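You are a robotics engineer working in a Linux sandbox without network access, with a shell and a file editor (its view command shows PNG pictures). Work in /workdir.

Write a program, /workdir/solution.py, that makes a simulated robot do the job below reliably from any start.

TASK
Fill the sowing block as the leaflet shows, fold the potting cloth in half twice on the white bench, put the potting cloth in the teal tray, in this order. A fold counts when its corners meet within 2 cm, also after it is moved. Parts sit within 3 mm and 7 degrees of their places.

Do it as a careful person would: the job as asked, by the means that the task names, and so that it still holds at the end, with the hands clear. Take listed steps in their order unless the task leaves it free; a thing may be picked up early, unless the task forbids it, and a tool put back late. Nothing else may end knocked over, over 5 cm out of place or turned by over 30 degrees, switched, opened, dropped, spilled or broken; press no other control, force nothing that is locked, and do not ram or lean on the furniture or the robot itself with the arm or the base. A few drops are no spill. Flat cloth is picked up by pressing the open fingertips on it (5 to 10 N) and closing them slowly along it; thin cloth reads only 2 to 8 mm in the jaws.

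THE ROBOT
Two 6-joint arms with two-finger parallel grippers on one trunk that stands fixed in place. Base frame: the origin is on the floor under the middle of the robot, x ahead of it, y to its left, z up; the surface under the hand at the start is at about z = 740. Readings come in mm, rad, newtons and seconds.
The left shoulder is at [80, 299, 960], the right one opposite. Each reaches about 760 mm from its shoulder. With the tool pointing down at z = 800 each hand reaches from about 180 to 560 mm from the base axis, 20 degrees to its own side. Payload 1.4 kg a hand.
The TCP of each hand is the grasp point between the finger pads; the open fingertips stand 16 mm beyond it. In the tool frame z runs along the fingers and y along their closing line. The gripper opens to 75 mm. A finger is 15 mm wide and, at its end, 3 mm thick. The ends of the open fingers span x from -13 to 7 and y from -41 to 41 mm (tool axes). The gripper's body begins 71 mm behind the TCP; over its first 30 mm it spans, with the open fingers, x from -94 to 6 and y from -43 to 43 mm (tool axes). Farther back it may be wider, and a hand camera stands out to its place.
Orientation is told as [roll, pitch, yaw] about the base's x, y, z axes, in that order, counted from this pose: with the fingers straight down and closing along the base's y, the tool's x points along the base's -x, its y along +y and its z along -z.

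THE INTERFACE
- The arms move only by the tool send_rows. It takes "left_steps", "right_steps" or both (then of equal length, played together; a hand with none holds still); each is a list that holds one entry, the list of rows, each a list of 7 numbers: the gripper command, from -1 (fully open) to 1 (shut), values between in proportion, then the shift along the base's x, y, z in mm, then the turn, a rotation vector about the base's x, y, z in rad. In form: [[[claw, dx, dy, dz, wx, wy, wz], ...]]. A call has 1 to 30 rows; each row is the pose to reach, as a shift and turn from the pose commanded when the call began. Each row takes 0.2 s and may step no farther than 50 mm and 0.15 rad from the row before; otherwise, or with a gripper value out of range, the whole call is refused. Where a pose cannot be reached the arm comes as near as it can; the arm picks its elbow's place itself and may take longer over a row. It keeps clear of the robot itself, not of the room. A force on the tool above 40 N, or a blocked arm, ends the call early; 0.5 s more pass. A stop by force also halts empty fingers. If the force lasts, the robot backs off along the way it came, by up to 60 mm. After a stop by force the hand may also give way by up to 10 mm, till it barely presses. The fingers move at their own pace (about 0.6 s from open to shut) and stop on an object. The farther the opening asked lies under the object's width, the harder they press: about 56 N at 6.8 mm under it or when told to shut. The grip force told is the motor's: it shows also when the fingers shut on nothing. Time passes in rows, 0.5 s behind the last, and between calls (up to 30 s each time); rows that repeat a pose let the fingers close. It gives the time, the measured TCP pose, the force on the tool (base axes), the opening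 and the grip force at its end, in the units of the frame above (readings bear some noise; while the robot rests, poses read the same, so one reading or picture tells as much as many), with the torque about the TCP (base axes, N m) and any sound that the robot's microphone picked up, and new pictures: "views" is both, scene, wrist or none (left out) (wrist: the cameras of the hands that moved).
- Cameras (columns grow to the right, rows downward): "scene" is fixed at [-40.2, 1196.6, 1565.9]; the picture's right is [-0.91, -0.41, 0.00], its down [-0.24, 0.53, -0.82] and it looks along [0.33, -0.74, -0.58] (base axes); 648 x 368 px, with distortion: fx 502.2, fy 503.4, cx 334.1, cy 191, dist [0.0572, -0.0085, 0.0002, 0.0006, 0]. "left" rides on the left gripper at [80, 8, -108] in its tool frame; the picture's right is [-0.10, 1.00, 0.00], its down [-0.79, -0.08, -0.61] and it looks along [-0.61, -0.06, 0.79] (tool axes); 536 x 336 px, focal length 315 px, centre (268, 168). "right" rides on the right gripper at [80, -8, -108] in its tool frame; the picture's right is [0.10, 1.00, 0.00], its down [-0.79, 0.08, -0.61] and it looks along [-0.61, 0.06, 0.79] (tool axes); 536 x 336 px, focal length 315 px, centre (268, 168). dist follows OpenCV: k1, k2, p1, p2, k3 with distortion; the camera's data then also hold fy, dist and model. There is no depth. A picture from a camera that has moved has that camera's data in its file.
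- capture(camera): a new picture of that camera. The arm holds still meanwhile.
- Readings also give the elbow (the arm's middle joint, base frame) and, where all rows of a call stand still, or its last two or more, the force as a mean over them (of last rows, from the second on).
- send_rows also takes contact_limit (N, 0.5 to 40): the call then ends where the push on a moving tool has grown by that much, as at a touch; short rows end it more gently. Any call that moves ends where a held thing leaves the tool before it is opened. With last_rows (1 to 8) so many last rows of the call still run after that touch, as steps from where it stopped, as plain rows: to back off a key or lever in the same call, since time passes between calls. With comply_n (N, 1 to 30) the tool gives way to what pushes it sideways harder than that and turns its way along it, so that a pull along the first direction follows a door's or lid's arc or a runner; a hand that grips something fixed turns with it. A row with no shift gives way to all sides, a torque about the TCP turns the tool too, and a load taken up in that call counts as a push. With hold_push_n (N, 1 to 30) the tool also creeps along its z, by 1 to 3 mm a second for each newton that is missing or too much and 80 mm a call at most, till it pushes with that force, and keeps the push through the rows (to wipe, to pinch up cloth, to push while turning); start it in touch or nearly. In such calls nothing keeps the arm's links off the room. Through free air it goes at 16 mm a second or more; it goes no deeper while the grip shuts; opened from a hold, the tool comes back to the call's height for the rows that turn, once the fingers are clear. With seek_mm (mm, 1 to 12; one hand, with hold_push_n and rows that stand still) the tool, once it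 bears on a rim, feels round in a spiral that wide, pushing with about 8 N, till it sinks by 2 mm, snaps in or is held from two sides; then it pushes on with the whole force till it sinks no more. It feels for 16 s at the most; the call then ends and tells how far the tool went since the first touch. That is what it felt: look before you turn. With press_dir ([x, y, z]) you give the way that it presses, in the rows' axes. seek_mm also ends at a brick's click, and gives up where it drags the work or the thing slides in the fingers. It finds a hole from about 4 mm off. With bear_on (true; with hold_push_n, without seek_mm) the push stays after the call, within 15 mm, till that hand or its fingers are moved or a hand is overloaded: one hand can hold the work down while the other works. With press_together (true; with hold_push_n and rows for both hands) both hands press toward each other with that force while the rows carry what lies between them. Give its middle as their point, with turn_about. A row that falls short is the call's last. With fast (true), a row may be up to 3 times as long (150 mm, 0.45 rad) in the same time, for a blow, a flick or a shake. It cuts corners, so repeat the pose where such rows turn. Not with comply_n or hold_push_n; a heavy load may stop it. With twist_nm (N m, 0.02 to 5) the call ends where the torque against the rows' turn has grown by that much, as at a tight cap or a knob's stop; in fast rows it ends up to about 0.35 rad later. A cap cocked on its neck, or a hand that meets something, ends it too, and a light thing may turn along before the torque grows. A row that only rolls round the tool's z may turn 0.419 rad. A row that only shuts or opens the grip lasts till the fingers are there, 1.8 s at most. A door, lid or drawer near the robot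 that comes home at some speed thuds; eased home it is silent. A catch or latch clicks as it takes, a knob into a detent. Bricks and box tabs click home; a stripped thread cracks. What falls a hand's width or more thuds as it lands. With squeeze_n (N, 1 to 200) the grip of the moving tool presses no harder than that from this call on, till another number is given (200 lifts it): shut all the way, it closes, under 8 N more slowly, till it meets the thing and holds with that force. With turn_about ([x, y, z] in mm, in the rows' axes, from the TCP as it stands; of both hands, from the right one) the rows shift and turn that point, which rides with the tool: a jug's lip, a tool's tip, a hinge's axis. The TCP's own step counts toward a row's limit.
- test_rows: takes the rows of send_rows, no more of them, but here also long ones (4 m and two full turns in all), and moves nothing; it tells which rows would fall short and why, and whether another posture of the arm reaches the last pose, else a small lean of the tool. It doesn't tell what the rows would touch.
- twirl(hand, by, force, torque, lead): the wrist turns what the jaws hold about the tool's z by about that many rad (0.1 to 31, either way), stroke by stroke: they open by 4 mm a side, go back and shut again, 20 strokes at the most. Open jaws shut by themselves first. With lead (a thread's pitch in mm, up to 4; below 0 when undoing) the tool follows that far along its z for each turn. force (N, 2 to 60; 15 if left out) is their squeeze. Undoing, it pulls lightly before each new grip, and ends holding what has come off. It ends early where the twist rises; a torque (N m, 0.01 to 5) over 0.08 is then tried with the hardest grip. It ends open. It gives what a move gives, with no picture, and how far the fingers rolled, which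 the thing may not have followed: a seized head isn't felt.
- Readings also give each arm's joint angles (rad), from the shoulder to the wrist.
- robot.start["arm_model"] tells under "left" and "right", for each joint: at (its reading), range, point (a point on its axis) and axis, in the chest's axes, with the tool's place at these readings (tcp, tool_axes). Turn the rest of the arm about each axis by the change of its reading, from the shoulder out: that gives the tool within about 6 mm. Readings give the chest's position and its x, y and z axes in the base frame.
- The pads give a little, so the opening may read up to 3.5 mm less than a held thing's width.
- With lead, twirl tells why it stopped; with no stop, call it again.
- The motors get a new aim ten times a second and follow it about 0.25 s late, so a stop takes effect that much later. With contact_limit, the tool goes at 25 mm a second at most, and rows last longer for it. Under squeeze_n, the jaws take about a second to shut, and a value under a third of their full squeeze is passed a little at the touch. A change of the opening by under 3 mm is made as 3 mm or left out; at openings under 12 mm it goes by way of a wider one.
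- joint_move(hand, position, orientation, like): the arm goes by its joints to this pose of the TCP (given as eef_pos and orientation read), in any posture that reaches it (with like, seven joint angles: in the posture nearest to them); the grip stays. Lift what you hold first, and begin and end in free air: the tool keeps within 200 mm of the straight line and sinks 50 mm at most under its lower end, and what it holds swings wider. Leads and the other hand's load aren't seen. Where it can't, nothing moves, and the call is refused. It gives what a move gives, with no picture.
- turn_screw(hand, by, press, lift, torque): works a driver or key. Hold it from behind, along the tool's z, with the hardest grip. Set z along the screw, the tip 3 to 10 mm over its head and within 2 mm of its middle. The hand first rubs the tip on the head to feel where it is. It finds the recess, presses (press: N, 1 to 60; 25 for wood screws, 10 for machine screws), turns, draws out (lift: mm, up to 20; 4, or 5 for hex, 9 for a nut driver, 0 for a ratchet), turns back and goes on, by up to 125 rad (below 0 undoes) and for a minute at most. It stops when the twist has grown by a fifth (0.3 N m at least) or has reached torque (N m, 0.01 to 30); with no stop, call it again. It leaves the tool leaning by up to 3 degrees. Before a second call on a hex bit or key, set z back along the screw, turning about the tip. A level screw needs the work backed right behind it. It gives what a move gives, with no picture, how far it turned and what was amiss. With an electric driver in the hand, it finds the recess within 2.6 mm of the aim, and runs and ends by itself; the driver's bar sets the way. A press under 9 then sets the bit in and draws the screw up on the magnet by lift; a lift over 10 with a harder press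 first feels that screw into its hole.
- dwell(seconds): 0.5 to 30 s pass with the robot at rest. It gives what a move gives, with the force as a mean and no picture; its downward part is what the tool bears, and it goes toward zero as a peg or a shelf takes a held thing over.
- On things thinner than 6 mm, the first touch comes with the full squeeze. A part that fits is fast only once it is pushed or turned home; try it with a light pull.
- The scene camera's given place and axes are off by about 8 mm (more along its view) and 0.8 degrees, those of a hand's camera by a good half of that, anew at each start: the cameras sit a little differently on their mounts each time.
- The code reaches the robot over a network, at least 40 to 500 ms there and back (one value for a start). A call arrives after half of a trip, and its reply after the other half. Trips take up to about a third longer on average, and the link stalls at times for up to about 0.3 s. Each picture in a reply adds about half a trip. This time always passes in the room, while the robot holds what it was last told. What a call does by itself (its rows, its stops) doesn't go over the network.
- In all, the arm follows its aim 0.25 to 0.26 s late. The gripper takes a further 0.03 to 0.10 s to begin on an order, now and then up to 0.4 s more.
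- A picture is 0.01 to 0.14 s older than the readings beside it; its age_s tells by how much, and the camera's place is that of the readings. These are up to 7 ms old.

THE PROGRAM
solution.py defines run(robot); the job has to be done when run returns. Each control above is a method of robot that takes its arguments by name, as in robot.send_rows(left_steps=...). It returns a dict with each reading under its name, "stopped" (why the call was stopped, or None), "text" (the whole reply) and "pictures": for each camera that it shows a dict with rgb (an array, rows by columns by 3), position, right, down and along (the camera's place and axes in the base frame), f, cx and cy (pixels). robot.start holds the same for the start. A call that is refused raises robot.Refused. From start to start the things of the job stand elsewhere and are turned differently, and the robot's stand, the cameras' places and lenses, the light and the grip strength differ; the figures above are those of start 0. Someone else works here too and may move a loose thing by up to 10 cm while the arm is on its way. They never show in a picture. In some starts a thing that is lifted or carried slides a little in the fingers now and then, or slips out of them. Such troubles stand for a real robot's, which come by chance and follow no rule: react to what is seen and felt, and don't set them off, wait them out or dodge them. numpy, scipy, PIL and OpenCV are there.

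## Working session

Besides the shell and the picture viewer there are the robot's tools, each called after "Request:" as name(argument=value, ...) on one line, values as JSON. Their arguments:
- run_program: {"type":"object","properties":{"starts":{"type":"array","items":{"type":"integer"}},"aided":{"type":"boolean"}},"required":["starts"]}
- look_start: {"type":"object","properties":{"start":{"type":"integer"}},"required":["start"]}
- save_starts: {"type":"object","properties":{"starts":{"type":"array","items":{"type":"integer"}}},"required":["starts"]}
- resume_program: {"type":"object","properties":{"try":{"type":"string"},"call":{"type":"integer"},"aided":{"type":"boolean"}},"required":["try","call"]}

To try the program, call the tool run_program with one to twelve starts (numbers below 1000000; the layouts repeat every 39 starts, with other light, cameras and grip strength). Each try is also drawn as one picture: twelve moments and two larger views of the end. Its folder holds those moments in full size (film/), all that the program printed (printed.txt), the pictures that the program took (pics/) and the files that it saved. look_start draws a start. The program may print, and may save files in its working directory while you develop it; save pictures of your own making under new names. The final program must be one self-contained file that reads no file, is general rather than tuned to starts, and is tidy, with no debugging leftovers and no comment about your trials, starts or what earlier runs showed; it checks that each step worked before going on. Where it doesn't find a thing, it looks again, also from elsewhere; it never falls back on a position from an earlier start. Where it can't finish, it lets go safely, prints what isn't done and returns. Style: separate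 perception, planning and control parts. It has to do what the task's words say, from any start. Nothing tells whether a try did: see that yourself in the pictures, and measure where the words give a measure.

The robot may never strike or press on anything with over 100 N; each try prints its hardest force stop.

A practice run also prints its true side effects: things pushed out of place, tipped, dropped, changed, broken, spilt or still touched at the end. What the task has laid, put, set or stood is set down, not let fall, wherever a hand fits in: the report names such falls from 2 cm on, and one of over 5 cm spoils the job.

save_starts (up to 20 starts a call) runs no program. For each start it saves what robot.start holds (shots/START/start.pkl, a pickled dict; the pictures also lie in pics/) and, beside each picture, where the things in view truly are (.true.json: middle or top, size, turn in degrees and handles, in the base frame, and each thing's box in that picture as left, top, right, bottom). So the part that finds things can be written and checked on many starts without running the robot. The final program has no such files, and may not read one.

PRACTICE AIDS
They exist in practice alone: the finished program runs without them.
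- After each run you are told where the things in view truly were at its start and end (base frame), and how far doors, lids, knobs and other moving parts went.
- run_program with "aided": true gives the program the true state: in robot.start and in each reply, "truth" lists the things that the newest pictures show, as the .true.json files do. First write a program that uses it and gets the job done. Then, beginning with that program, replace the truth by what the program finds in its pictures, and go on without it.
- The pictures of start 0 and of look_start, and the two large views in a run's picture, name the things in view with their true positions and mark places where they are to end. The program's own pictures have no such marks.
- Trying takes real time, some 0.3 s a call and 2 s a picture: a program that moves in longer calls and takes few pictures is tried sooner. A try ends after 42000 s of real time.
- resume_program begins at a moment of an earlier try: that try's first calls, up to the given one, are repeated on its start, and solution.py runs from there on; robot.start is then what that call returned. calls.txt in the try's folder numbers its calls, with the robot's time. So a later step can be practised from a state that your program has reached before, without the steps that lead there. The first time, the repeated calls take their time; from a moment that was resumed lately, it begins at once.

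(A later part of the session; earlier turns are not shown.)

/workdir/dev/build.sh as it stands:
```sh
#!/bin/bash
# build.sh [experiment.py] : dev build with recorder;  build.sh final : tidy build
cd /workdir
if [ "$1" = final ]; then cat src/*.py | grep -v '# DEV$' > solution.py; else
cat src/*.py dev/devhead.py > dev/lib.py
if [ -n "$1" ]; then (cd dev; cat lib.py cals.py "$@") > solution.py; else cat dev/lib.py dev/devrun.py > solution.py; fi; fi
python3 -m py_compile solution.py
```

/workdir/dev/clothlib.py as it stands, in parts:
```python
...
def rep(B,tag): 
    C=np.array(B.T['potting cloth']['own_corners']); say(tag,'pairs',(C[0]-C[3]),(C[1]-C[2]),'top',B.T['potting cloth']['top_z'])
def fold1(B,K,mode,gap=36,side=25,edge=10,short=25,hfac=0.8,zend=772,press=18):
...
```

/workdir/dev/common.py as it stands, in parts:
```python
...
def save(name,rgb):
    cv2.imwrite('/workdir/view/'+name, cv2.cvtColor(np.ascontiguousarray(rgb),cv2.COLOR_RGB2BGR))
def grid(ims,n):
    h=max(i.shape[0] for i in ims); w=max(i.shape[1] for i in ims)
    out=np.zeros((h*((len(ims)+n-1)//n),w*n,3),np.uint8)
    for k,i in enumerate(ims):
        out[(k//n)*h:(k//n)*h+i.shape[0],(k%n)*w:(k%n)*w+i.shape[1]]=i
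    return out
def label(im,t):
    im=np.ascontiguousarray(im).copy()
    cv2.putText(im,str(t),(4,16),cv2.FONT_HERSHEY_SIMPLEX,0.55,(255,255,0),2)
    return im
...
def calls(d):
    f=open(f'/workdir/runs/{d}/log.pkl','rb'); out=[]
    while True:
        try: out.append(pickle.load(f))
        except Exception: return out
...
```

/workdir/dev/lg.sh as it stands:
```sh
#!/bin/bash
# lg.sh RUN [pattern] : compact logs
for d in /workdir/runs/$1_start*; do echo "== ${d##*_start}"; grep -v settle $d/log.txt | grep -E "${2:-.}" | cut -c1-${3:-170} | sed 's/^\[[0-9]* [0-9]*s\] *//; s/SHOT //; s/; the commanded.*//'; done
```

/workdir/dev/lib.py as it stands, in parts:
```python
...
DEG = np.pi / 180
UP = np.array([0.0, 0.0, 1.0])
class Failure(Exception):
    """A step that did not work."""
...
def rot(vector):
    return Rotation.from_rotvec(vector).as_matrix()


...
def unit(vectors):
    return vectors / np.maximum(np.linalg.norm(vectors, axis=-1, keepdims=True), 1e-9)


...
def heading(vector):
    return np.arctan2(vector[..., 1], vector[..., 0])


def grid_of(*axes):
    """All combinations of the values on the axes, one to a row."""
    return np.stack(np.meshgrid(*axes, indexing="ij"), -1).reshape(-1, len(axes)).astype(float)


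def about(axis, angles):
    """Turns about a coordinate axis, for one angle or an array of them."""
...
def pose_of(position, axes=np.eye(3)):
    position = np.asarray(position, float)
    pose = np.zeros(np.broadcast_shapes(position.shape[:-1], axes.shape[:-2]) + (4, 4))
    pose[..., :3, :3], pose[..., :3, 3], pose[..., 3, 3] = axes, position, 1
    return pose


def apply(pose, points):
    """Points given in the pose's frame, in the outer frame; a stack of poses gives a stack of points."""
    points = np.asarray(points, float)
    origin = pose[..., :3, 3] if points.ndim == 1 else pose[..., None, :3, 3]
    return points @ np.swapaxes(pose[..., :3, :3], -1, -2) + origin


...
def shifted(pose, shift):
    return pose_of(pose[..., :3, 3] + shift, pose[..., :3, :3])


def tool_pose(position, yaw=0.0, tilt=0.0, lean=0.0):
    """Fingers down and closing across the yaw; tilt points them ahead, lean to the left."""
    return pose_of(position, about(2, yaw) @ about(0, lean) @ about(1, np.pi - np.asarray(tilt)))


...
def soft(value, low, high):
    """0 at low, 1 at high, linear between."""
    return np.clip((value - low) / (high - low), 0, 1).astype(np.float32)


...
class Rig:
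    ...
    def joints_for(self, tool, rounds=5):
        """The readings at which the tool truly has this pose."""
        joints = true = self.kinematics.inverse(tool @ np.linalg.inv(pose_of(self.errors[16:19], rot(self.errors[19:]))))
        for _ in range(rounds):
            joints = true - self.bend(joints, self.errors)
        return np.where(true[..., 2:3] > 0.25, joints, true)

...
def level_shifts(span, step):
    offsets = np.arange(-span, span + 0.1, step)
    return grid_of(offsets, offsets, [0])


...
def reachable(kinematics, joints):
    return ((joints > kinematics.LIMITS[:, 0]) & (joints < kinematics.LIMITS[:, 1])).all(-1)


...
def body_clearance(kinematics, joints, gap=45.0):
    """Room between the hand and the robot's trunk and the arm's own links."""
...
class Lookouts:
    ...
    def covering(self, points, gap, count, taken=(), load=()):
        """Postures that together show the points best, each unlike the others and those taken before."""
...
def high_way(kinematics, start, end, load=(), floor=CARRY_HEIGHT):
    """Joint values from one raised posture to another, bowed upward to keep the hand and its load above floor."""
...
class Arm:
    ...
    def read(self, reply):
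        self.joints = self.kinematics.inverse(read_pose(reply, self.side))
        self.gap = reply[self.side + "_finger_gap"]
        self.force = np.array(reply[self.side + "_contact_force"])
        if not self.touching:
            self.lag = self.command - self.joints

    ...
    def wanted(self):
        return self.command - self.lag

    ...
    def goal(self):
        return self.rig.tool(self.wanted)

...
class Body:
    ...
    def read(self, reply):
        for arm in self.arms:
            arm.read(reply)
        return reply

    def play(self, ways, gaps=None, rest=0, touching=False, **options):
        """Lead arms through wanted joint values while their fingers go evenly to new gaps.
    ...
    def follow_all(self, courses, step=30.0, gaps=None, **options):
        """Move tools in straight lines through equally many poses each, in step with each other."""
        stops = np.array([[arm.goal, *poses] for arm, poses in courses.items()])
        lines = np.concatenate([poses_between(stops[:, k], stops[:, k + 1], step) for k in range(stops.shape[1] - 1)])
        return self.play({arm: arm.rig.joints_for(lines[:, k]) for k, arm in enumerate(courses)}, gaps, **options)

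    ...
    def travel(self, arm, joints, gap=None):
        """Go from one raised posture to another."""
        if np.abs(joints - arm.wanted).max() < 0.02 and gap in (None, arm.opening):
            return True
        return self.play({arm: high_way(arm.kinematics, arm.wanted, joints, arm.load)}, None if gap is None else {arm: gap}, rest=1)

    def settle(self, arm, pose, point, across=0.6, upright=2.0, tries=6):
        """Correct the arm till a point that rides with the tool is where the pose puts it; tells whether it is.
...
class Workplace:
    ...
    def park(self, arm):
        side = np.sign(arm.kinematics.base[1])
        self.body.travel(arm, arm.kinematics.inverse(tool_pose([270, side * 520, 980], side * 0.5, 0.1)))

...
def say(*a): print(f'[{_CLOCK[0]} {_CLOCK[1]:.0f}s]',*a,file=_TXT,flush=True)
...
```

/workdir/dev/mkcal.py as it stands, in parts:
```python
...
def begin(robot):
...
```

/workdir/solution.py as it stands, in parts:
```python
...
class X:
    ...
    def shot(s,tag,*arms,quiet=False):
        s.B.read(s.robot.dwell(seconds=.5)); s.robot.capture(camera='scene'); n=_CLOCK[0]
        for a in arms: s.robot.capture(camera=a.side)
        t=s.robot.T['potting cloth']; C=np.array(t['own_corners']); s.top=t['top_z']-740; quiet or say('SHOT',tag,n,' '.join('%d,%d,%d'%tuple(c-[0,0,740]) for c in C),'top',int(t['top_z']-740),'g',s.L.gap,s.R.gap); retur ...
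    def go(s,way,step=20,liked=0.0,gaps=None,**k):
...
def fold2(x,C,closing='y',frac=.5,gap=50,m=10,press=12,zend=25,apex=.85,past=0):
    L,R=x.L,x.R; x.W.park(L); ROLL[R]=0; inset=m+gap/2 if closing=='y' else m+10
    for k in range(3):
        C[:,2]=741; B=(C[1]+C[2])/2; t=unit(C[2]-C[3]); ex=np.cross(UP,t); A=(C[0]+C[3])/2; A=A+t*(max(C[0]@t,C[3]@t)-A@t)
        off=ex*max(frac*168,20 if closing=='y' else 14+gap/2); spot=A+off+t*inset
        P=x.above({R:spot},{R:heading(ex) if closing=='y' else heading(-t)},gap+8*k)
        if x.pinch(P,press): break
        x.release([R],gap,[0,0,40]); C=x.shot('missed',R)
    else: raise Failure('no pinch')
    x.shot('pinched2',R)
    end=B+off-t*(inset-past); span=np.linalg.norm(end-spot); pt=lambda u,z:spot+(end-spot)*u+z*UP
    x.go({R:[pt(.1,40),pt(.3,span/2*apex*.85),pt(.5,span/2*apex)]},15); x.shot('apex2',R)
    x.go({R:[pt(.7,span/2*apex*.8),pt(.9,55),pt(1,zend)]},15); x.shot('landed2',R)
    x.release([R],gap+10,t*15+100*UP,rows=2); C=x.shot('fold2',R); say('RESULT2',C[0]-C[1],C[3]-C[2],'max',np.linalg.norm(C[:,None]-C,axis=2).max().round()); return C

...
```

Request:
run_program(starts=[10,12,13], aided=true)

```text
start 10: the program ran to its end; ended at 201 s after 119 calls; force stops 0; side effects: none; picture: runs/027_start10/film.png
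truly, at the start (base frame, mm): sowing block middle [654.0, 307.0, 754.0], turned -89.0 degrees; red seed tube middle [458.0, 360.0, 769.0], turned -51.0 degrees; yellow seed tube middle [438.0, 460.0, 769.0], turned 93.0 degrees; blue seed tube middle [549.0, 376.0, 769.0], turned 30.0 degrees; green seed tube middle [401.0, 335.0, 769.0], turned 91.0 degrees; purple seed tube middle [388.0, 422.0, 769.0], turned -106.0 degrees; soil tamper middle [553.0, 217.0, 775.0], turned -178.0 degrees; dust blower middle [352.0, 210.0, 782.0], turned 31.0 degrees; leaf brush middle [555.0, 131.0, 781.0], turned 130.0 degrees; dropper bottle middle [345.0, 124.0, 780.0], turned -105.0 degrees; seedling dibber middle [463.0, 202.0, 784.0], turned -110.0 degrees; potting cloth middle [584.0, -90.0, 741.0], its own corners [[400.0, 69.0, 742.0], [417.0, -254.0, 741.0], [760.0, -241.0, 741.0], [740.0, 78.0, 752.0]], 100% lying open; white bench top [648.0, -50.0, 740.0], turned -90.0 degrees; teal tray top [594.0, -419.0, 744.0], turned -84.0 degrees; black point tile middle [351.0, 856.0, 766.0], turned -90.0 degrees
truly, at the end (base frame, mm): sowing block middle [654.0, 307.0, 754.0], turned -89.0 degrees; red seed tube middle [458.0, 360.0, 769.0], turned -51.0 degrees; yellow seed tube middle [438.0, 460.0, 769.0], turned 93.0 degrees; blue seed tube middle [549.0, 376.0, 769.0], turned 30.0 degrees; green seed tube middle [401.0, 335.0, 769.0], turned 91.0 degrees; purple seed tube middle [388.0, 422.0, 769.0], turned -106.0 degrees; soil tamper middle [553.0, 217.0, 775.0], turned -178.0 degrees; dust blower middle [352.0, 210.0, 782.0], turned 31.0 degrees; leaf brush middle [555.0, 131.0, 781.0], turned 130.0 degrees; dropper bottle middle [345.0, 124.0, 780.0],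 turned -105.0 degrees; seedling dibber middle [463.0, 202.0, 784.0], turned -110.0 degrees; potting cloth middle [387.0, -106.0, 747.0], its own corners [[339.0, 16.0, 747.0], [323.0, -187.0, 767.0], [289.0, -158.0, 712.0], [335.0, 32.0, 741.0]], 42% lying open; white bench top [648.0, -50.0, 740.0], turned -90.0 degrees; teal tray top [594.0, -419.0, 744.0], turned -84.0 degrees

start 12: the program ran to its end; ended at 187 s after 115 calls; force stops 0; side effects: none; picture: runs/027_start12/film.png
truly, at the start (base frame, mm): sowing block middle [676.0, 299.0, 754.0], turned -73.0 degrees; red seed tube middle [481.0, 439.0, 769.0], turned 110.0 degrees; yellow seed tube middle [379.0, 232.0, 769.0], turned 161.0 degrees; blue seed tube middle [474.0, 162.0, 769.0], turned 109.0 degrees; green seed tube middle [332.0, 110.0, 769.0], turned 102.0 degrees; purple seed tube middle [336.0, 291.0, 769.0], turned 71.0 degrees; soil tamper middle [529.0, 166.0, 775.0], turned 84.0 degrees; dust blower middle [478.0, 251.0, 782.0], turned -126.0 degrees; leaf brush middle [537.0, 346.0, 781.0], turned -121.0 degrees; dropper bottle middle [431.0, 111.0, 780.0], turned -172.0 degrees; seedling dibber middle [367.0, 346.0, 784.0], turned 129.0 degrees; potting cloth middle [532.0, -103.0, 741.0], its own corners [[341.0, 47.0, 742.0], [373.0, -275.0, 741.0], [714.0, -247.0, 741.0], [682.0, 75.0, 741.0]], 100% lying open; white bench top [648.0, -50.0, 740.0], turned -90.0 degrees; teal tray top [624.0, -404.0, 744.0], turned -89.0 degrees
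truly, at the end (base frame, mm): sowing block middle [676.0, 299.0, 754.0], turned -73.0 degrees; red seed tube middle [481.0, 439.0, 769.0], turned 110.0 degrees; blue seed tube middle [474.0, 162.0, 769.0], turned 109.0 degrees; purple seed tube middle [336.0, 291.0, 769.0], turned 71.0 degrees; soil tamper middle [529.0, 166.0, 775.0], turned 84.0 degrees; dust blower middle [478.0, 251.0, 782.0], turned -126.0 degrees; leaf brush middle [537.0, 346.0, 781.0], turned -121.0 degrees; dropper bottle middle [431.0, 111.0, 780.0], turned -172.0 degrees; seedling dibber middle [367.0, 346.0, 784.0], turned 129.0 degrees; potting cloth middle [387.0, -111.0, 747.0], its own corners [[365.0, 21.0, 745.0], [322.0, -218.0, 744.0], [285.0, -245.0, 737.0], [287.0, 18.0, 732.0]], 47% lying open; white bench top [648.0, -50.0, 740.0], turned -90.0 degrees; teal tray top [624.0, -404.0, 744.0], turned -89.0 degrees; teal tray middle [624.0, -404.0, 752.0], turned -89.0 degrees

start 13: the program ran to its end; ended at 227 s after 113 calls; force stops 0; side effects: none; picture: runs/027_start13/film.png
truly, at the start (base frame, mm): sowing block middle [623.0, 280.0, 754.0], turned -88.0 degrees; red seed tube middle [672.0, 474.0, 769.0], turned 107.0 degrees; yellow seed tube middle [474.0, 239.0, 769.0], turned 177.0 degrees; blue seed tube middle [526.0, 207.0, 769.0], turned 41.0 degrees; green seed tube middle [496.0, 316.0, 769.0], turned -158.0 degrees; purple seed tube middle [453.0, 480.0, 769.0], turned 36.0 degrees; soil tamper middle [341.0, 192.0, 775.0], turned -159.0 degrees; dust blower middle [434.0, 379.0, 782.0], turned -24.0 degrees; leaf brush middle [400.0, 163.0, 781.0], turned -118.0 degrees; dropper bottle middle [465.0, 160.0, 780.0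], turned 138.0 degrees; seedling dibber middle [386.0, 468.0, 784.0], turned -163.0 degrees; potting cloth middle [562.0, -51.0, 741.0], its own corners [[371.0, 99.0, 742.0], [403.0, -223.0, 741.0], [744.0, -195.0, 741.0], [712.0, 127.0, 741.0]], 100% lying open; white bench top [648.0, 0.0, 740.0], turned -90.0 degrees; teal tray top [611.0, -352.0, 744.0], turned -95.0 degrees
truly, at the end (base frame, mm): sowing block middle [623.0, 280.0, 754.0], turned -88.0 degrees; red seed tube middle [672.0, 474.0, 769.0], turned 107.0 degrees; yellow seed tube middle [474.0, 239.0, 769.0], turned 177.0 degrees; blue seed tube middle [526.0, 207.0, 769.0], turned 41.0 degrees; green seed tube middle [496.0, 316.0, 769.0], turned -158.0 degrees; purple seed tube middle [453.0, 480.0, 769.0], turned 36.0 degrees; soil tamper middle [341.0, 192.0, 775.0], turned -159.0 degrees; dust blower middle [434.0, 379.0, 782.0], turned -24.0 degrees; leaf brush middle [400.0, 163.0, 781.0], turned -118.0 degrees; dropper bottle middle [465.0, 160.0, 780.0], turned 138.0 degrees; potting cloth middle [372.0, -85.0, 746.0], its own corners [[359.0, 36.0, 743.0], [314.0, -203.0, 744.0], [292.0, -209.0, 693.0], [331.0, 61.0, 741.0]], 42% lying open; white bench top [648.0, 0.0, 740.0], turned -90.0 degrees; teal tray top [611.0, -352.0, 744.0], turned -95.0 degrees; teal tray middle [611.0, -352.0, 752.0], turned -95.0 degrees
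```

```bash
cd /workdir; dev/lg.sh 027 | grep -v -E "^(hang|half|pinched)"; cd dev; cat > shots.py <<'E'
"""shots.py RUN cols [first last] : all wrist pictures of the runs (cropped) -> view/a.png"""
import sys,glob; from common import *
ims=[]; a,b=(int(sys.argv[3]),int(sys.argv[4])) if len(sys.argv)>3 else (0,999)
for d in sorted(glob.glob(f'/workdir/runs/{sys.argv[1]}*')):
    run=d.split('/')[-1]; L=calls(run)
    w=[(n,k['camera'],r) for n,(nm,k,r) in enumerate(L) if nm=='capture' and k['camera']!='scene'][a:b]
    ims+=[label(cv2.resize(r['pictures'][c]['rgb'][::-1,::-1][40:],None,fx=.62,fy=.62,interpolation=cv2.INTER_AREA),f'{run[9:]} {n}{c[0]}') for n,c,r in w]
save('a.png',grid(ims,int(sys.argv[2])))
E
python3 shots.py 027 6 2 14
```

```text
== 10
{'closing': 'x', 'gap': 48, 'd': 14, 'side': 25, 'zend': -6, 'out': 24, 'mode': 'hold'}
pinch f [5. 7.] z [2. 1.] t 2.7 gap [2.4, 2.1] [2.4, 2.1]
landed [62 -2  1] [45  2  2]
fold1 32 431,56,10 334,-242,3 313,-241,1 362,70,1 top 22 g 58.2 57.9
RESULT1 [70 -3  9] [21  2  2]
TRIAL 50 12 hold
pinch f [9.] z [1.] t 3.3 gap [10.5] [9.6]
[59 -8  9] [19 27 28]
TRIAL 75 12 hold
pinch f [8.] z [2.] t 4.3 gap [4.2] [3.9]
[39 -8  2] [56 19 58]
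TRIAL 50 12 soft
pinch f [5.] z [2.] t 4.3 gap [2.4] [2.1]
[ 13 -21   3] [57 30 60]
TRIAL 75 12 soft
pinch f [9.] z [1.] t 6.3 gap [13.5] [3.9]
[ 15 -18   2] [50 47 51]
TRIAL 62 12 hold
pinch f [7.] z [2.] t 3.3 gap [4.5] [4.5]
[ 21 -11   2] [ 37 -21  55]
TRIAL 40 12 hold
pinch f [7.] z [2.] t 2.7 gap [2.1] [2.1]
[  8 -15   6] [ 40 -20  55]
== 12
{'closing': 'x', 'gap': 48, 'd': 14, 'side': 25, 'zend': -6, 'out': 24, 'lean': -3, 'mode': 'smooth'}
pinch f [7. 9.] z [3. 2.] t 3.5 gap [2.3, 2.3] [2.2, 2.2]
landed [56  2  1] [49  1  1]
fold1 32 401,46,2 342,-260,3 300,-268,1 347,48,1 top 20 g 58.6 57.9
RESULT1 [54  6  1] [40 14  2]
TRIAL 50 12 smooth
pinch f [11.] z [3.] t 4.1 gap [6.1] [1.8]
[50  9  1] [42 30  1]
TRIAL 75 12 smooth
pinch f [10.] z [2.] t 19.1 gap [6.8] [3.8]
[56 15  1] [38 32  3]
TRIAL 50 12 fast
pinch f [8.] z [3.] t 6.2 gap [3.5] [3.1]
[101   4   0] [35 30  9]
TRIAL 75 12 fast
pinch f [11.] z [3.] t 3.3 gap [4.4] [4.3]
[98 -4  1] [28 14 21]
TRIAL 62 12 smooth
pinch f [10.] z [4.] t 8.4 gap [5.9] [5.7]
[81  9  5] [40 24  6]
TRIAL 75 12 steps
pinch f [7.] z [3.] t 5.2 gap [3.9] [3.8]
[78  4 13] [37 27  7]
== 13
{'closing': 'x', 'gap': 48, 'd': 14, 'side': 25, 'zend': 0, 'out': 24, 'mode': 'soft'}
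pinch f [6. 8.] z [2. 2.] t 5.2 gap [2.8, 2.7] [2.3, 2.2]
landed [ 49 -11   1] [45  3  2]
fold1 31 396,94,1 324,-215,3 307,-214,1 342,103,1 top 25 g 58.2 58.3
RESULT1 [55 -3  0] [17  1  2]
TRIAL 50 5 smooth
pinch f [5.] z [3.] t 4.6 gap [2.3] [2.3]
[ 53 -17   2] [31  0 11]
TRIAL 75 5 smooth
pinch f [5.] z [3.] t 14.3 gap [3.3] [3.3]
[ 47 -11   2] [28 -6 47]
TRIAL 50 30 smooth
pinch f [14.] z [1.] t 3.5 gap [6.4] [2.9]
[ 54 -38   1] [21 -1 47]
TRIAL 75 30 smooth
pinch f [19.] z [1.] t 8.7 gap [4.7] [4.5]
[ 51 -30   1] [23 19 29]
TRIAL 62 45 smooth
pinch f [25.] z [-0.] t 3.5 gap [8.9] [8.0]
[ 52 -25   2] [18  6 51]
TRIAL 40 45 smooth
pinch f [19.] z [0.] t 3.3 gap [2.4] [2.2]
[ 31 -21   2] [21  9 51]
```

View /workdir/view/a.png

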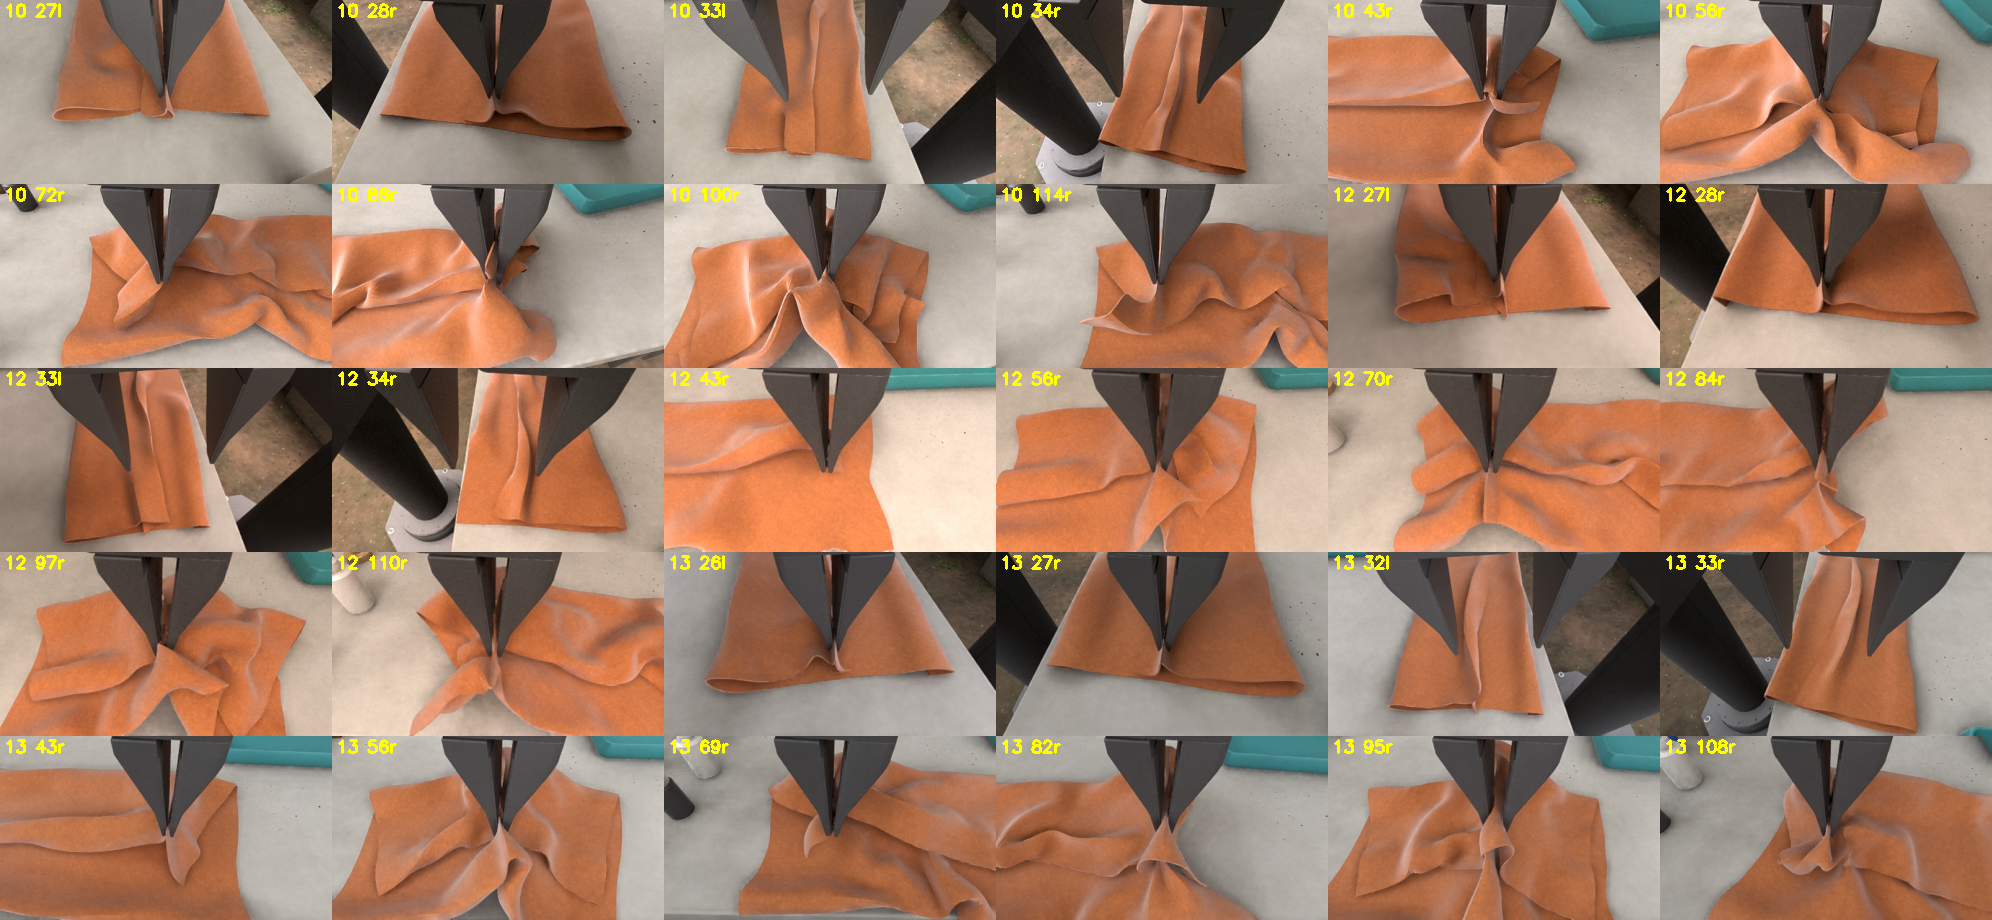

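```bash
cd /workdir
cat > dev/cx.py <<'E'
# cloth experiment helpers (truth based)
TILTS=np.arange(-24,49,4)*DEG
TIPS=grid_of([-5.2,5.9],[-4,4],[16])
def tip_pose(tip,axes):
    low=(TIPS-[0,0,16])@np.swapaxes(axes,-1,-2)
    return pose_of(tip-axes[...,2]*16-low[...,2].min(-1)[...,None]*UP,axes)
def cost_of(arm,poses,gap=20):
    q=arm.rig.joints_for(poses)
    return 100*~reachable(arm.kinematics,q)+2*soft(q[...,2],.75,.36)+20*soft(body_clearance(arm.kinematics,q,gap),12,0)+soft(q[...,3],1.62,1.72)
def tilted(arm,tips,base,axis,liked=0.0,first=None,gap=20):
    tips=np.array(tips,float); poses=tip_pose(tips[:,None],rot(TILTS[:,None]*axis)@base)
    cost=np.abs(TILTS-np.reshape(liked,(-1,1)))+cost_of(arm,poses,gap)
    ch=np.abs(TILTS[:,None]-TILTS); ch=.5*ch+30*(ch>9*DEG)
    tot=cost[0]+(0 if first is None else 30*(np.abs(TILTS-first)>9*DEG)); back=[]
    for c in cost[1:]:
        m=tot[None]+ch; back.append(m.argmin(1)); tot=m.min(1)+c
    k=[tot.argmin()]
    for b in back[::-1]: k.append(b[k[-1]])
    k=k[::-1]; tot.min()>25 and say('   tilts',arm.side,(TILTS[k]/DEG).round().astype(int).tolist(),'cost',round(tot.min(),1))
    if tot.min()>100: raise Failure('unreachable')
    return poses[np.arange(len(tips)),k],TILTS[k[-1]]
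def tip_of(arm): return apply(arm.pose,[0,0,16])
def dense(pts,step):
    pts=np.array(pts,float); return np.concatenate([np.linspace(a,b,int(np.linalg.norm(b[...,:3]-a[...,:3],axis=-1).max()/step)+2)[1:] for a,b in zip(pts,pts[1:])])
class X:
    def __init__(s,robot): s.robot,s.W=begin(robot); s.B=s.W.body; s.L,s.R=s.B.arms; s.base={}; s.tip={}; s.tilt={}
    def shot(s,tag,*arms,quiet=False):
        s.B.read(s.robot.dwell(seconds=.5)); s.robot.capture(camera='scene'); n=_CLOCK[0]
        for a in arms: s.robot.capture(camera=a.side)
        t=s.robot.T['potting cloth']; C=np.array(t['own_corners']); s.top=t['top_z']-740
        quiet or say('SHOT',tag,n,' '.join('%d,%d,%d'%tuple(c-[0,0,740]) for c in C),'top',int(s.top),'g',s.L.gap,s.R.gap); return C
    def go(s,way,axis,step=15,**k):
        """way: arm -> [(tip, liked tilt)]"""
        arms=list(way); pts=dense(np.stack([[np.r_[s.tip[a],s.tilt[a]],*[np.r_[p,t*DEG] for p,t in way[a]]] for a in arms],1),step); P={}
        for i,a in enumerate(arms): P[a],s.tilt[a]=tilted(a,pts[:,i,:3],s.base[a],axis,pts[:,i,3],s.tilt[a]); s.tip[a]=pts[-1,i,:3]
        return s.B.follow_all(P,45,**k)
    def above(s,spots,yaws,gap,h=110,liked=0):
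        P={}
        for a,p in spots.items():
            p=np.r_[p[:2],741]; axes=tool_pose(np.zeros(3),yaws[a],TILTS)[:,:3,:3]; poses=tip_pose((p+np.linspace(h,0,5)[:,None]*UP)[:,None],axes)
            c=cost_of(a,poses,gap).max(0)+np.abs(TILTS-liked*DEG); k=c.argmin(); P[a]=poses[:,k]; s.base[a]=axes[k]; s.tip[a]=p; s.tilt[a]=0
            if k!=6: say('  lean',a.side,round(TILTS[k]/DEG),round(c[k],1))
            if c[k]>50: raise Failure('unreachable')
        s.B.play({a:high_way(a.kinematics,a.wanted,a.rig.joints_for(P[a][0])) for a in P},{a:gap for a in P})
        s.B.follow_all({a:[*P[a][1:-1],shifted(P[a][-1],10*UP)] for a in P},18,rest=1)
        for a in P: s.B.settle(a,shifted(P[a][-1],10*UP),[0,0,16],1.0,4)
        return {a:P[a][-1] for a in P}
    def press(s,P,press=12):
        s.B.follow_all({a:[shifted(P[a],-press*UP)] for a in P},6,rest=2,touching=True)
    def pinch(s,P,press=12,lift=10,rate=7,mode='steps',push=7):
        rows=max(1,int(min(a.opening for a in P)/rate)); s.press(P,press)
        f=[a.force[2] for a in P]; z=[tip_of(a)-apply(P[a],[0,0,16]) for a in P]
        for _ in range(3):
            n=1 if mode in('fast','soft') else rows
            k=dict(hold_push_n=push) if mode=='hold' else dict(squeeze_n=6) if mode=='soft' else {}
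            if s.B.play({a:np.tile(a.wanted,(n,1)) for a in P},{a:0 for a in P},rest=3,touching=True,**k): break
            s.press(P,press)
        g=[a.gap for a in P]
        if mode=='soft': s.B.play({a:a.wanted[None] for a in P},{a:0 for a in P},rest=2,touching=True,squeeze_n=200)
        s.B.follow_all({a:[shifted(P[a],lift*UP)] for a in P},8,touching=True,rest=1)
        for a in P: s.tip[a]=s.tip[a]+lift*UP
        say('  pinch f',np.round(f),'off',np.round(z).astype(int).tolist(),'gap',g,[a.gap for a in P])
        if not all(a.gap>.7 for a in P): s.shot('missed',*P); raise Failure('missed')
    def release(s,arms,gap=25,back=35):
        s.B.play({a:a.wanted[None] for a in arms},{a:gap for a in arms},rest=1,touching=True)
        s.B.follow_all({a:[a.goal@pose_of([0,0,-back]),shifted(a.goal@pose_of([0,0,-back]),80*UP)] for a in arms},12)
    def overview(s,tag,c):
        q=s.W.lookouts[s.R].covering(np.r_[c[:2],741]+level_shifts(120,30),0.,1)[0]
        s.W.park(s.L); s.B.travel(s.R,q,0.); return s.shot(tag,s.R)
def spread(C): return np.linalg.norm(C[:,None]-C,axis=2).max().round()
def drag(x,C,to,d=30):
    L,R=x.L,x.R; sg={L:1,R:-1}; C=C*[1,1,0]; ey=unit(C[0]+C[3]-C[1]-C[2]); ex=np.cross(ey,UP); c=C.mean(0)
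    off={a:-ex*(171-d)+sg[a]*ey*120 for a in sg}; P=x.above({a:c+off[a] for a in sg},{a:0 for a in sg},0); x.press(P,8)
    x.B.follow_all({a:[shifted(P[a],np.r_[to,0]+about(2,-heading(ex))@off[a]-c-off[a]-8*UP)] for a in sg},8,rest=1,touching=True)
    x.B.follow_all({a:[shifted(a.goal,110*UP)] for a in sg},15); return x.shot('dragged')
def fold1(x,gap=48,side=30,endtilt=36,mode='hold',zend=6,run=1.0):
    L,R=x.L,x.R; sg={L:1,R:-1}; C=x.shot('start'); edge=x.robot.T['white bench']['top'][0]-345
    if C[:,0].mean()>490: C=drag(x,C,[484,C[:,1].mean()+10])
    C=C*[1,1,0]+741*UP; ey=unit(C[0]+C[3]-C[1]-C[2]); ex=np.cross(ey,UP); c=C.mean(0); half=162-side
    P=x.above({a:c+sg[a]*ey*half for a in sg},{a:heading(-sg[a]*ey) for a in sg},gap); x.pinch(P,mode=mode)
    C=x.shot('pinched',L,R); say('   legs',[round((C[i]-c)@ex) for i in range(4)])
    ell=171-gap/2; X=max(edge+65,270); at=lambda pts:{a:[(c+ex*(px-c[0])+sg[a]*ey*half+pz*UP,t) for px,pz,t in pts] for a in sg}
    x.go(at([(c[0],ell+15,0),(X+ell*run+15,ell+15,0)]),-ey); x.shot('hang',L,R)
    x.go(at([(X+ell*run-25,ell-20,8),(X+15,25,endtilt),(X,zend,endtilt)]),-ey); x.shot('laid',L,R)
    x.release([L,R]); C=x.shot('fold1',L,R); say('RESULT1',np.round([(C[0]-C[3])@ex,(C[0]-C[3])@ey,(C[1]-C[2])@ex,(C[1]-C[2])@ey])); return C
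def fold2(x,C,gap=70,frac=.5,endtilt=36,mode='hold',hang=35,let=True):
    R=x.R; x.W.park(x.L); C=C*[1,1,0]+741*UP; ey=unit(C[0]+C[3]-C[1]-C[2]); ex=np.cross(ey,UP); c=C.mean(0)-ex*168*frac
    P=x.above({R:c},{R:heading(ex)},gap); x.pinch(P,mode=mode)
    C=x.shot('pinched2',R); say('   legs',[round((C[i]-c)@ey) for i in range(4)])
    ell=162-gap/2; at=lambda pts:{R:[(c+ey*py+pz*UP,t) for py,pz,t in pts]}
    x.go(at([(0,ell+hang,0),(70,ell+hang,0)]),ex); x.shot('hang2',R)
    x.go(at([(25,ell-15,8),(-ell+40,25,endtilt),(-ell+20,8,endtilt)]),ex); C=x.shot('laid2',R); say('RESULT2 held',spread(C))
    if let: x.release([R]); C=x.shot('fold2',R); say('RESULT2',spread(C))
    return C
E
cat > dev/x6.py <<'E'
V={6:(dict(),dict(frac=.5)),16:(dict(gap=40,side=20),dict(frac=.2)),11:(dict(gap=60,side=40,endtilt=0),dict(frac=.35,endtilt=0)),12:(dict(mode='steps'),dict(frac=.5,gap=62,hang=10))}
def run(robot):
    x=X(robot); v=V[x.W.number]; say(v)
    try:
        C=fold1(x,**v[0]); C=fold2(x,C,**v[1]); x.overview('end',C.mean(0)+[-80,-60,0])
    except Exception: say('FAILED',traceback.format_exc()[-200:])
E
dev/build.sh cx.py x6.py
```

```text
(no output)
```

Request:
run_program(starts=[6,16,11,12], aided=true)

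```text
start 6: the program ran to its end; ended at 75 s after 56 calls; force stops 0; side effects: none; picture: runs/028_start6/film.png
truly, at the start (base frame, mm): sowing block middle [507.0, 291.0, 754.0], turned 82.0 degrees; red seed tube middle [374.0, 280.0, 769.0], turned -150.0 degrees; yellow seed tube middle [202.0, 419.0, 769.0], turned -90.0 degrees; blue seed tube middle [238.0, 252.0, 769.0], turned 122.0 degrees; green seed tube middle [447.0, 540.0, 769.0], turned 35.0 degrees; purple seed tube middle [292.0, 488.0, 769.0], turned -60.0 degrees; soil tamper middle [458.0, 467.0, 775.0], turned 24.0 degrees; dust blower middle [205.0, 484.0, 782.0], turned 3.0 degrees; leaf brush middle [390.0, 346.0, 781.0], turned -120.0 degrees; dropper bottle middle [319.0, 289.0, 780.0], turned 119.0 degrees; seedling dibber middle [331.0, 183.0, 784.0], turned -120.0 degrees; potting cloth middle [368.0, -44.0, 741.0], its own corners [[191.0, 123.0, 742.0], [193.0, -200.0, 741.0], [536.0, -204.0, 741.0], [534.0, 119.0, 741.0]], 100% lying open; white bench top [498.0, 0.0, 740.0], turned -90.0 degrees; teal tray top [467.0, -382.0, 744.0], turned -116.0 degrees
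truly, at the end (base frame, mm): sowing block middle [507.0, 291.0, 754.0], turned 82.0 degrees; red seed tube middle [374.0, 280.0, 769.0], turned -150.0 degrees; yellow seed tube middle [202.0, 419.0, 769.0], turned -90.0 degrees; blue seed tube middle [238.0, 252.0, 769.0], turned 122.0 degrees; green seed tube middle [447.0, 540.0, 769.0], turned 35.0 degrees; purple seed tube middle [292.0, 488.0, 769.0], turned -60.0 degrees; soil tamper middle [458.0, 467.0, 775.0], turned 24.0 degrees; dust blower middle [205.0, 484.0, 782.0], turned 3.0 degrees; leaf brush middle [390.0, 346.0, 781.0], turned -120.0 degrees; dropper bottle middle [319.0, 289.0, 780.0], turned 119.0 degrees; seedling dibber middle [331.0, 183.0, 784.0], turned -120.0 degrees; potting cloth middle [351.0, -65.0, 752.0], its own corners [[342.0, 93.0, 741.0], [342.0, -105.0, 741.0], [442.0, -15.0, 741.0], [437.0, -24.0, 749.0]], 33% lying open; white bench top [498.0, 0.0, 740.0], turned -90.0 degrees; teal tray top [467.0, -382.0, 744.0], turned -116.0 degrees; teal tray middle [467.0, -382.0, 752.0], turned -116.0 degrees; black point tile middle [201.0, 906.0, 766.0], turned -90.0 degrees

start 16: the program ran to its end; ended at 78 s after 58 calls; force stops 0; side effects: none; picture: runs/028_start16/film.png
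truly, at the start (base frame, mm): sowing block middle [499.0, 247.0, 754.0], turned -96.0 degrees; red seed tube middle [197.0, 170.0, 769.0], turned -68.0 degrees; yellow seed tube middle [308.0, 392.0, 769.0], turned 50.0 degrees; blue seed tube middle [356.0, 390.0, 769.0], turned -172.0 degrees; green seed tube middle [210.0, 452.0, 769.0], turned -107.0 degrees; purple seed tube middle [184.0, 294.0, 769.0], turned -54.0 degrees; soil tamper middle [307.0, 143.0, 775.0], turned 129.0 degrees; dust blower middle [359.0, 301.0, 782.0], turned -43.0 degrees; leaf brush middle [221.0, 356.0, 781.0], turned 102.0 degrees; dropper bottle middle [277.0, 293.0, 780.0], turned -9.0 degrees; seedling dibber middle [312.0, 219.0, 784.0], turned -116.0 degrees; potting cloth middle [379.0, -95.0, 741.0], its own corners [[187.0, 54.0, 742.0], [221.0, -268.0, 741.0], [562.0, -238.0, 741.0], [528.0, 84.0, 741.0]], 100% lying open; white bench top [498.0, -50.0, 740.0], turned -90.0 degrees; teal tray top [497.0, -458.0, 744.0], turned -101.0 degrees
truly, at the end (base frame, mm): sowing block middle [499.0, 247.0, 754.0], turned -96.0 degrees; red seed tube middle [197.0, 170.0, 769.0], turned -68.0 degrees; yellow seed tube middle [308.0, 392.0, 769.0], turned 50.0 degrees; blue seed tube middle [356.0, 390.0, 769.0], turned -172.0 degrees; green seed tube middle [210.0, 452.0, 769.0], turned -107.0 degrees; purple seed tube middle [184.0, 294.0, 769.0], turned -54.0 degrees; soil tamper middle [307.0, 143.0, 775.0], turned 129.0 degrees; dust blower middle [359.0, 301.0, 782.0], turned -43.0 degrees; leaf brush middle [221.0, 356.0, 781.0], turned 102.0 degrees; dropper bottle middle [277.0, 293.0, 780.0], turned -9.0 degrees; seedling dibber middle [312.0, 219.0, 784.0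], turned -116.0 degrees; potting cloth middle [386.0, -113.0, 751.0], its own corners [[426.0, 55.0, 741.0], [453.0, -230.0, 741.0], [433.0, -56.0, 741.0], [441.0, -66.0, 744.0]], 31% lying open; white bench top [498.0, -50.0, 740.0], turned -90.0 degrees; teal tray top [497.0, -458.0, 744.0], turned -101.0 degrees; teal tray middle [497.0, -458.0, 752.0], turned -101.0 degrees

start 11: the program ran to its end; ended at 32 s after 13 calls; force stops 0; side effects: potting cloth is still touched; picture: runs/028_start11/film.png
truly, at the start (base frame, mm): sowing block middle [598.0, 337.0, 754.0], turned -72.0 degrees; red seed tube middle [437.0, 446.0, 769.0], turned 99.0 degrees; yellow seed tube middle [401.0, 359.0, 769.0], turned -3.0 degrees; blue seed tube middle [552.0, 142.0, 769.0], turned 13.0 degrees; green seed tube middle [464.0, 218.0, 769.0], turned -7.0 degrees; purple seed tube middle [344.0, 147.0, 769.0], turned 26.0 degrees; soil tamper middle [332.0, 318.0, 775.0], turned -93.0 degrees; dust blower middle [287.0, 375.0, 782.0], turned 103.0 degrees; leaf brush middle [390.0, 304.0, 781.0], turned -36.0 degrees; dropper bottle middle [473.0, 120.0, 780.0], turned 164.0 degrees; seedling dibber middle [300.0, 211.0, 784.0], turned 17.0 degrees; potting cloth middle [457.0, -96.0, 741.0], its own corners [[272.0, 62.0, 742.0], [291.0, -261.0, 741.0], [634.0, -247.0, 741.0], [614.0, 76.0, 741.0]], 100% lying open; white bench top [598.0, -50.0, 740.0], turned -90.0 degrees; teal tray top [582.0, -432.0, 744.0], turned -78.0 degrees
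truly, at the end (base frame, mm): sowing block middle [598.0, 337.0, 754.0], turned -72.0 degrees; red seed tube middle [437.0, 446.0, 769.0], turned 99.0 degrees; yellow seed tube middle [401.0, 359.0, 769.0], turned -3.0 degrees; blue seed tube middle [552.0, 142.0, 769.0], turned 13.0 degrees; green seed tube middle [464.0, 218.0, 769.0], turned -7.0 degrees; purple seed tube middle [344.0, 147.0, 769.0], turned 26.0 degrees; soil tamper middle [332.0, 318.0, 775.0], turned -93.0 degrees; dust blower middle [287.0, 375.0, 782.0], turned 103.0 degrees; leaf brush middle [390.0, 304.0, 781.0], turned -36.0 degrees; dropper bottle middle [473.0, 120.0, 780.0], turned 164.0 degrees; seedling dibber middle [300.0, 211.0, 784.0], turned 17.0 degrees; potting cloth middle [449.0, -93.0, 741.0], its own corners [[304.0, 86.0, 742.0], [271.0, -236.0, 741.0], [607.0, -256.0, 741.0], [598.0, 68.0, 741.0]], 96% lying open; white bench top [598.0, -50.0, 740.0], turned -90.0 degrees; teal tray middle [582.0, -432.0, 752.0], turned -78.0 degrees; potted blunt-leaved haworthia middle [878.0, -390.0, 778.0], turned -95.0 degrees

start 12: the program ran to its end; ended at 91 s after 67 calls; force stops 0; side effects: none; picture: runs/028_start12/film.png
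truly, at the start (base frame, mm): sowing block middle [676.0, 299.0, 754.0], turned -73.0 degrees; red seed tube middle [481.0, 439.0, 769.0], turned 110.0 degrees; yellow seed tube middle [379.0, 232.0, 769.0], turned 161.0 degrees; blue seed tube middle [474.0, 162.0, 769.0], turned 109.0 degrees; green seed tube middle [332.0, 110.0, 769.0], turned 102.0 degrees; purple seed tube middle [336.0, 291.0, 769.0], turned 71.0 degrees; soil tamper middle [529.0, 166.0, 775.0], turned 84.0 degrees; dust blower middle [478.0, 251.0, 782.0], turned -126.0 degrees; leaf brush middle [537.0, 346.0, 781.0], turned -121.0 degrees; dropper bottle middle [431.0, 111.0, 780.0], turned -172.0 degrees; seedling dibber middle [367.0, 346.0, 784.0], turned 129.0 degrees; potting cloth middle [532.0, -103.0, 741.0], its own corners [[341.0, 47.0, 742.0], [373.0, -275.0, 741.0], [714.0, -247.0, 741.0], [682.0, 75.0, 741.0]], 100% lying open; white bench top [648.0, -50.0, 740.0], turned -90.0 degrees; teal tray top [624.0, -404.0, 744.0], turned -89.0 degrees
truly, at the end (base frame, mm): sowing block middle [676.0, 299.0, 754.0], turned -73.0 degrees; red seed tube middle [481.0, 439.0, 769.0], turned 110.0 degrees; blue seed tube middle [474.0, 162.0, 769.0], turned 109.0 degrees; green seed tube middle [332.0, 110.0, 769.0], turned 102.0 degrees; soil tamper middle [529.0, 166.0, 775.0], turned 84.0 degrees; dust blower middle [478.0, 251.0, 782.0], turned -126.0 degrees; leaf brush middle [537.0, 346.0, 781.0], turned -121.0 degrees; dropper bottle middle [431.0, 111.0, 780.0], turned -172.0 degrees; seedling dibber middle [367.0, 346.0, 784.0], turned 129.0 degrees; potting cloth middle [440.0, -122.0, 757.0], its own corners [[434.0, 51.0, 741.0], [455.0, -215.0, 741.0], [498.0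, -107.0, 743.0], [424.0, -68.0, 751.0]], 24% lying open; white bench top [648.0, -50.0, 740.0], turned -90.0 degrees; teal tray top [624.0, -404.0, 744.0], turned -89.0 degrees
```

```bash
cd /workdir; dev/lg.sh 028; cd dev; python3 shots.py 028 6 2 14
```

```text
== 11
({'gap': 60, 'side': 40, 'endtilt': 0}, {'frac': 0.35, 'endtilt': 0})
start 2 272,62,2 291,-261,1 634,-247,1 614,76,1 top 3 g 74.9 74.9
lean left 8 0.1
pinch f [7. 8.] off [[0, -2, 1], [2, 1, 3]] gap [2.6, 0.0] [2.6, 0.0]
missed 11 304,86,2 271,-236,1 607,-256,1 598,68,1 top 18 g 2.6 0.0
FAILED in pinch
    if not all(a.gap>.7 for a in P): s.shot('missed',*P); raise Failure('missed')
                                                          ^^^^^^^^^^^^^^^^^^^^^^^
<run_path>.Failure: missed
== 12
({'mode': 'steps'}, {'frac': 0.5, 'gap': 62, 'hang': 10})
start 2 341,47,2 373,-275,1 714,-247,1 682,75,1 top 3 g 75.0 75.0
dragged 12 319,67,2 326,-251,1 669,-254,1 662,70,1 top 2 g 0.0 0.0
lean left 20 0.3
pinch f [4. 7.] off [[2, -2, 2], [1, 0, 2]] gap [2.3, 2.2] [2.3, 2.2]
pinched 22 339,70,2 346,-254,1 649,-253,1 638,70,1 top 24 g 2.3 2.2
legs [-151, -151, 151, 147]
hang 27 529,81,13 535,-243,3 540,-248,5 545,73,19 top 180 g 2.3 2.2
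laid 32 519,71,1 525,-247,1 525,-256,3 518,67,3 top 24 g 2.3 2.2
fold1 38 519,71,1 525,-247,1 525,-256,3 518,67,3 top 17 g 25.4 25.2
RESULT1 [1. 4. 0. 9.]
lean right 4 0.1
pinch f [8.] off [[0, -1, 2]] gap [9.8] [9.6]
pinched2 49 515,58,1 522,-231,1 522,-237,3 516,47,3 top 41 g 25.4 9.6
legs [149, -140, -146, 138]
hang2 53 507,59,1 453,-210,1 499,-103,3 474,-5,2 top 151 g 25.4 9.5
laid2 57 433,48,1 455,-215,1 497,-107,3 425,-67,21 top 50 g 25.4 9.5
RESULT2 held 264.0
fold2 62 434,51,1 455,-215,1 498,-107,3 424,-68,11 top 56 g 25.4 24.4
RESULT2 267.0
end 66 434,51,1 455,-215,1 498,-107,3 424,-68,11 top 56 g 25.4 0.0
== 16
({'gap': 40, 'side': 20}, {'frac': 0.2})
start 2 187,54,2 221,-268,1 562,-238,1 528,84,1 top 3 g 75.1 75.1
pinch f [ 6. 10.] off [[1, -2, 3], [1, -1, 1]] gap [2.4, 2.2] [2.4, 2.2]
pinched 12 209,55,2 247,-267,1 547,-238,1 508,83,1 top 25 g 2.4 2.2
legs [-149, -145, 156, 151]
hang 17 418,76,6 451,-246,14 459,-251,12 426,69,8 top 182 g 2.4 2.2
laid 22 406,76,1 439,-245,1 441,-253,3 405,68,3 top 21 g 2.4 2.2
fold1 28 406,76,1 439,-245,1 441,-253,3 406,69,3 top 17 g 25.4 25.1
RESULT1 [ 1.  7. -1.  8.]
pinch f [7.] off [[2, 0, 2]] gap [10.3] [10.0]
pinched2 40 427,57,1 455,-217,1 459,-221,3 431,39,1 top 24 g 25.4 10.0
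legs [144, -131, -136, 126]
hang2 44 429,55,1 454,-217,1 422,-21,9 425,-18,28 top 173 g 25.4 10.0
laid2 48 426,55,1 452,-226,1 433,-60,1 441,-70,6 top 47 g 25.4 9.7
RESULT2 held 282.0
fold2 53 426,55,1 453,-230,1 433,-56,1 441,-66,4 top 44 g 25.4 24.6
RESULT2 286.0
end 57 426,55,1 453,-230,1 433,-56,1 441,-66,4 top 44 g 25.4 0.0
== 6
({}, {'frac': 0.5})
start 2 191,123,2 193,-200,1 536,-204,1 534,119,1 top 3 g 75.0 75.0
pinch f [ 8. 10.] off [[0, 0, 2], [0, 1, 1]] gap [2.2, 2.0] [2.2, 2.0]
pinched 10 215,126,2 212,-197,1 516,-205,1 515,118,1 top 25 g 2.2 2.0
legs [-147, -152, 151, 152]
hang 15 423,123,3 428,-200,7 432,-205,7 437,116,6 top 177 g 2.2 2.0
STOP None  about the tool's z of: [0.349, -0.175] right joints allow a turn about the tool's z of: [0.698, 0.0] chest position: [0.1, -0.0, 960.1] chest axes: [[
laid 20 426,125,1 428,-198,1 439,-204,1 432,118,1 top 45 g 2.2 2.0
STOP None urn about the tool's z of: [0.175, 0.0] right joints allow a turn about the tool's z of: [0.698, 0.0] chest position: [0.1, -0.0, 960.1] chest axes: [[
fold1 26 426,125,1 428,-198,1 439,-205,1 432,118,1 top 17 g 25.3 25.1
RESULT1 [ -6.   7. -11.   7.]
STOP None 742] right_elbow: [95.2, -255.9, 1221.0] left joints allow a turn about the tool's z of: [0.175, 0.0] chest position: [0.1, -0.0, 960.1] chest axes: [[
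pinch f [6.] off [[1, 2, 2]] gap [8.8] [8.3]
pinched2 37 425,114,1 431,-171,1 441,-174,1 434,99,1 top 34 g 25.3 8.3
legs [154, -131, -134, 139]
hang2 41 356,95,1 342,-104,1 428,19,12 416,42,20 top 179 g 25.3 8.1
laid2 45 341,90,1 342,-105,1 442,-15,1 436,-26,12 top 38 g 25.3 7.8
RESULT2 held 195.0
fold2 50 342,93,1 342,-105,1 442,-15,1 437,-24,9 top 36 g 25.3 24.9
RESULT2 198.0
end 55 342,93,1 342,-105,1 442,-15,1 437,-24,9 top 36 g 25.3 0.0
```

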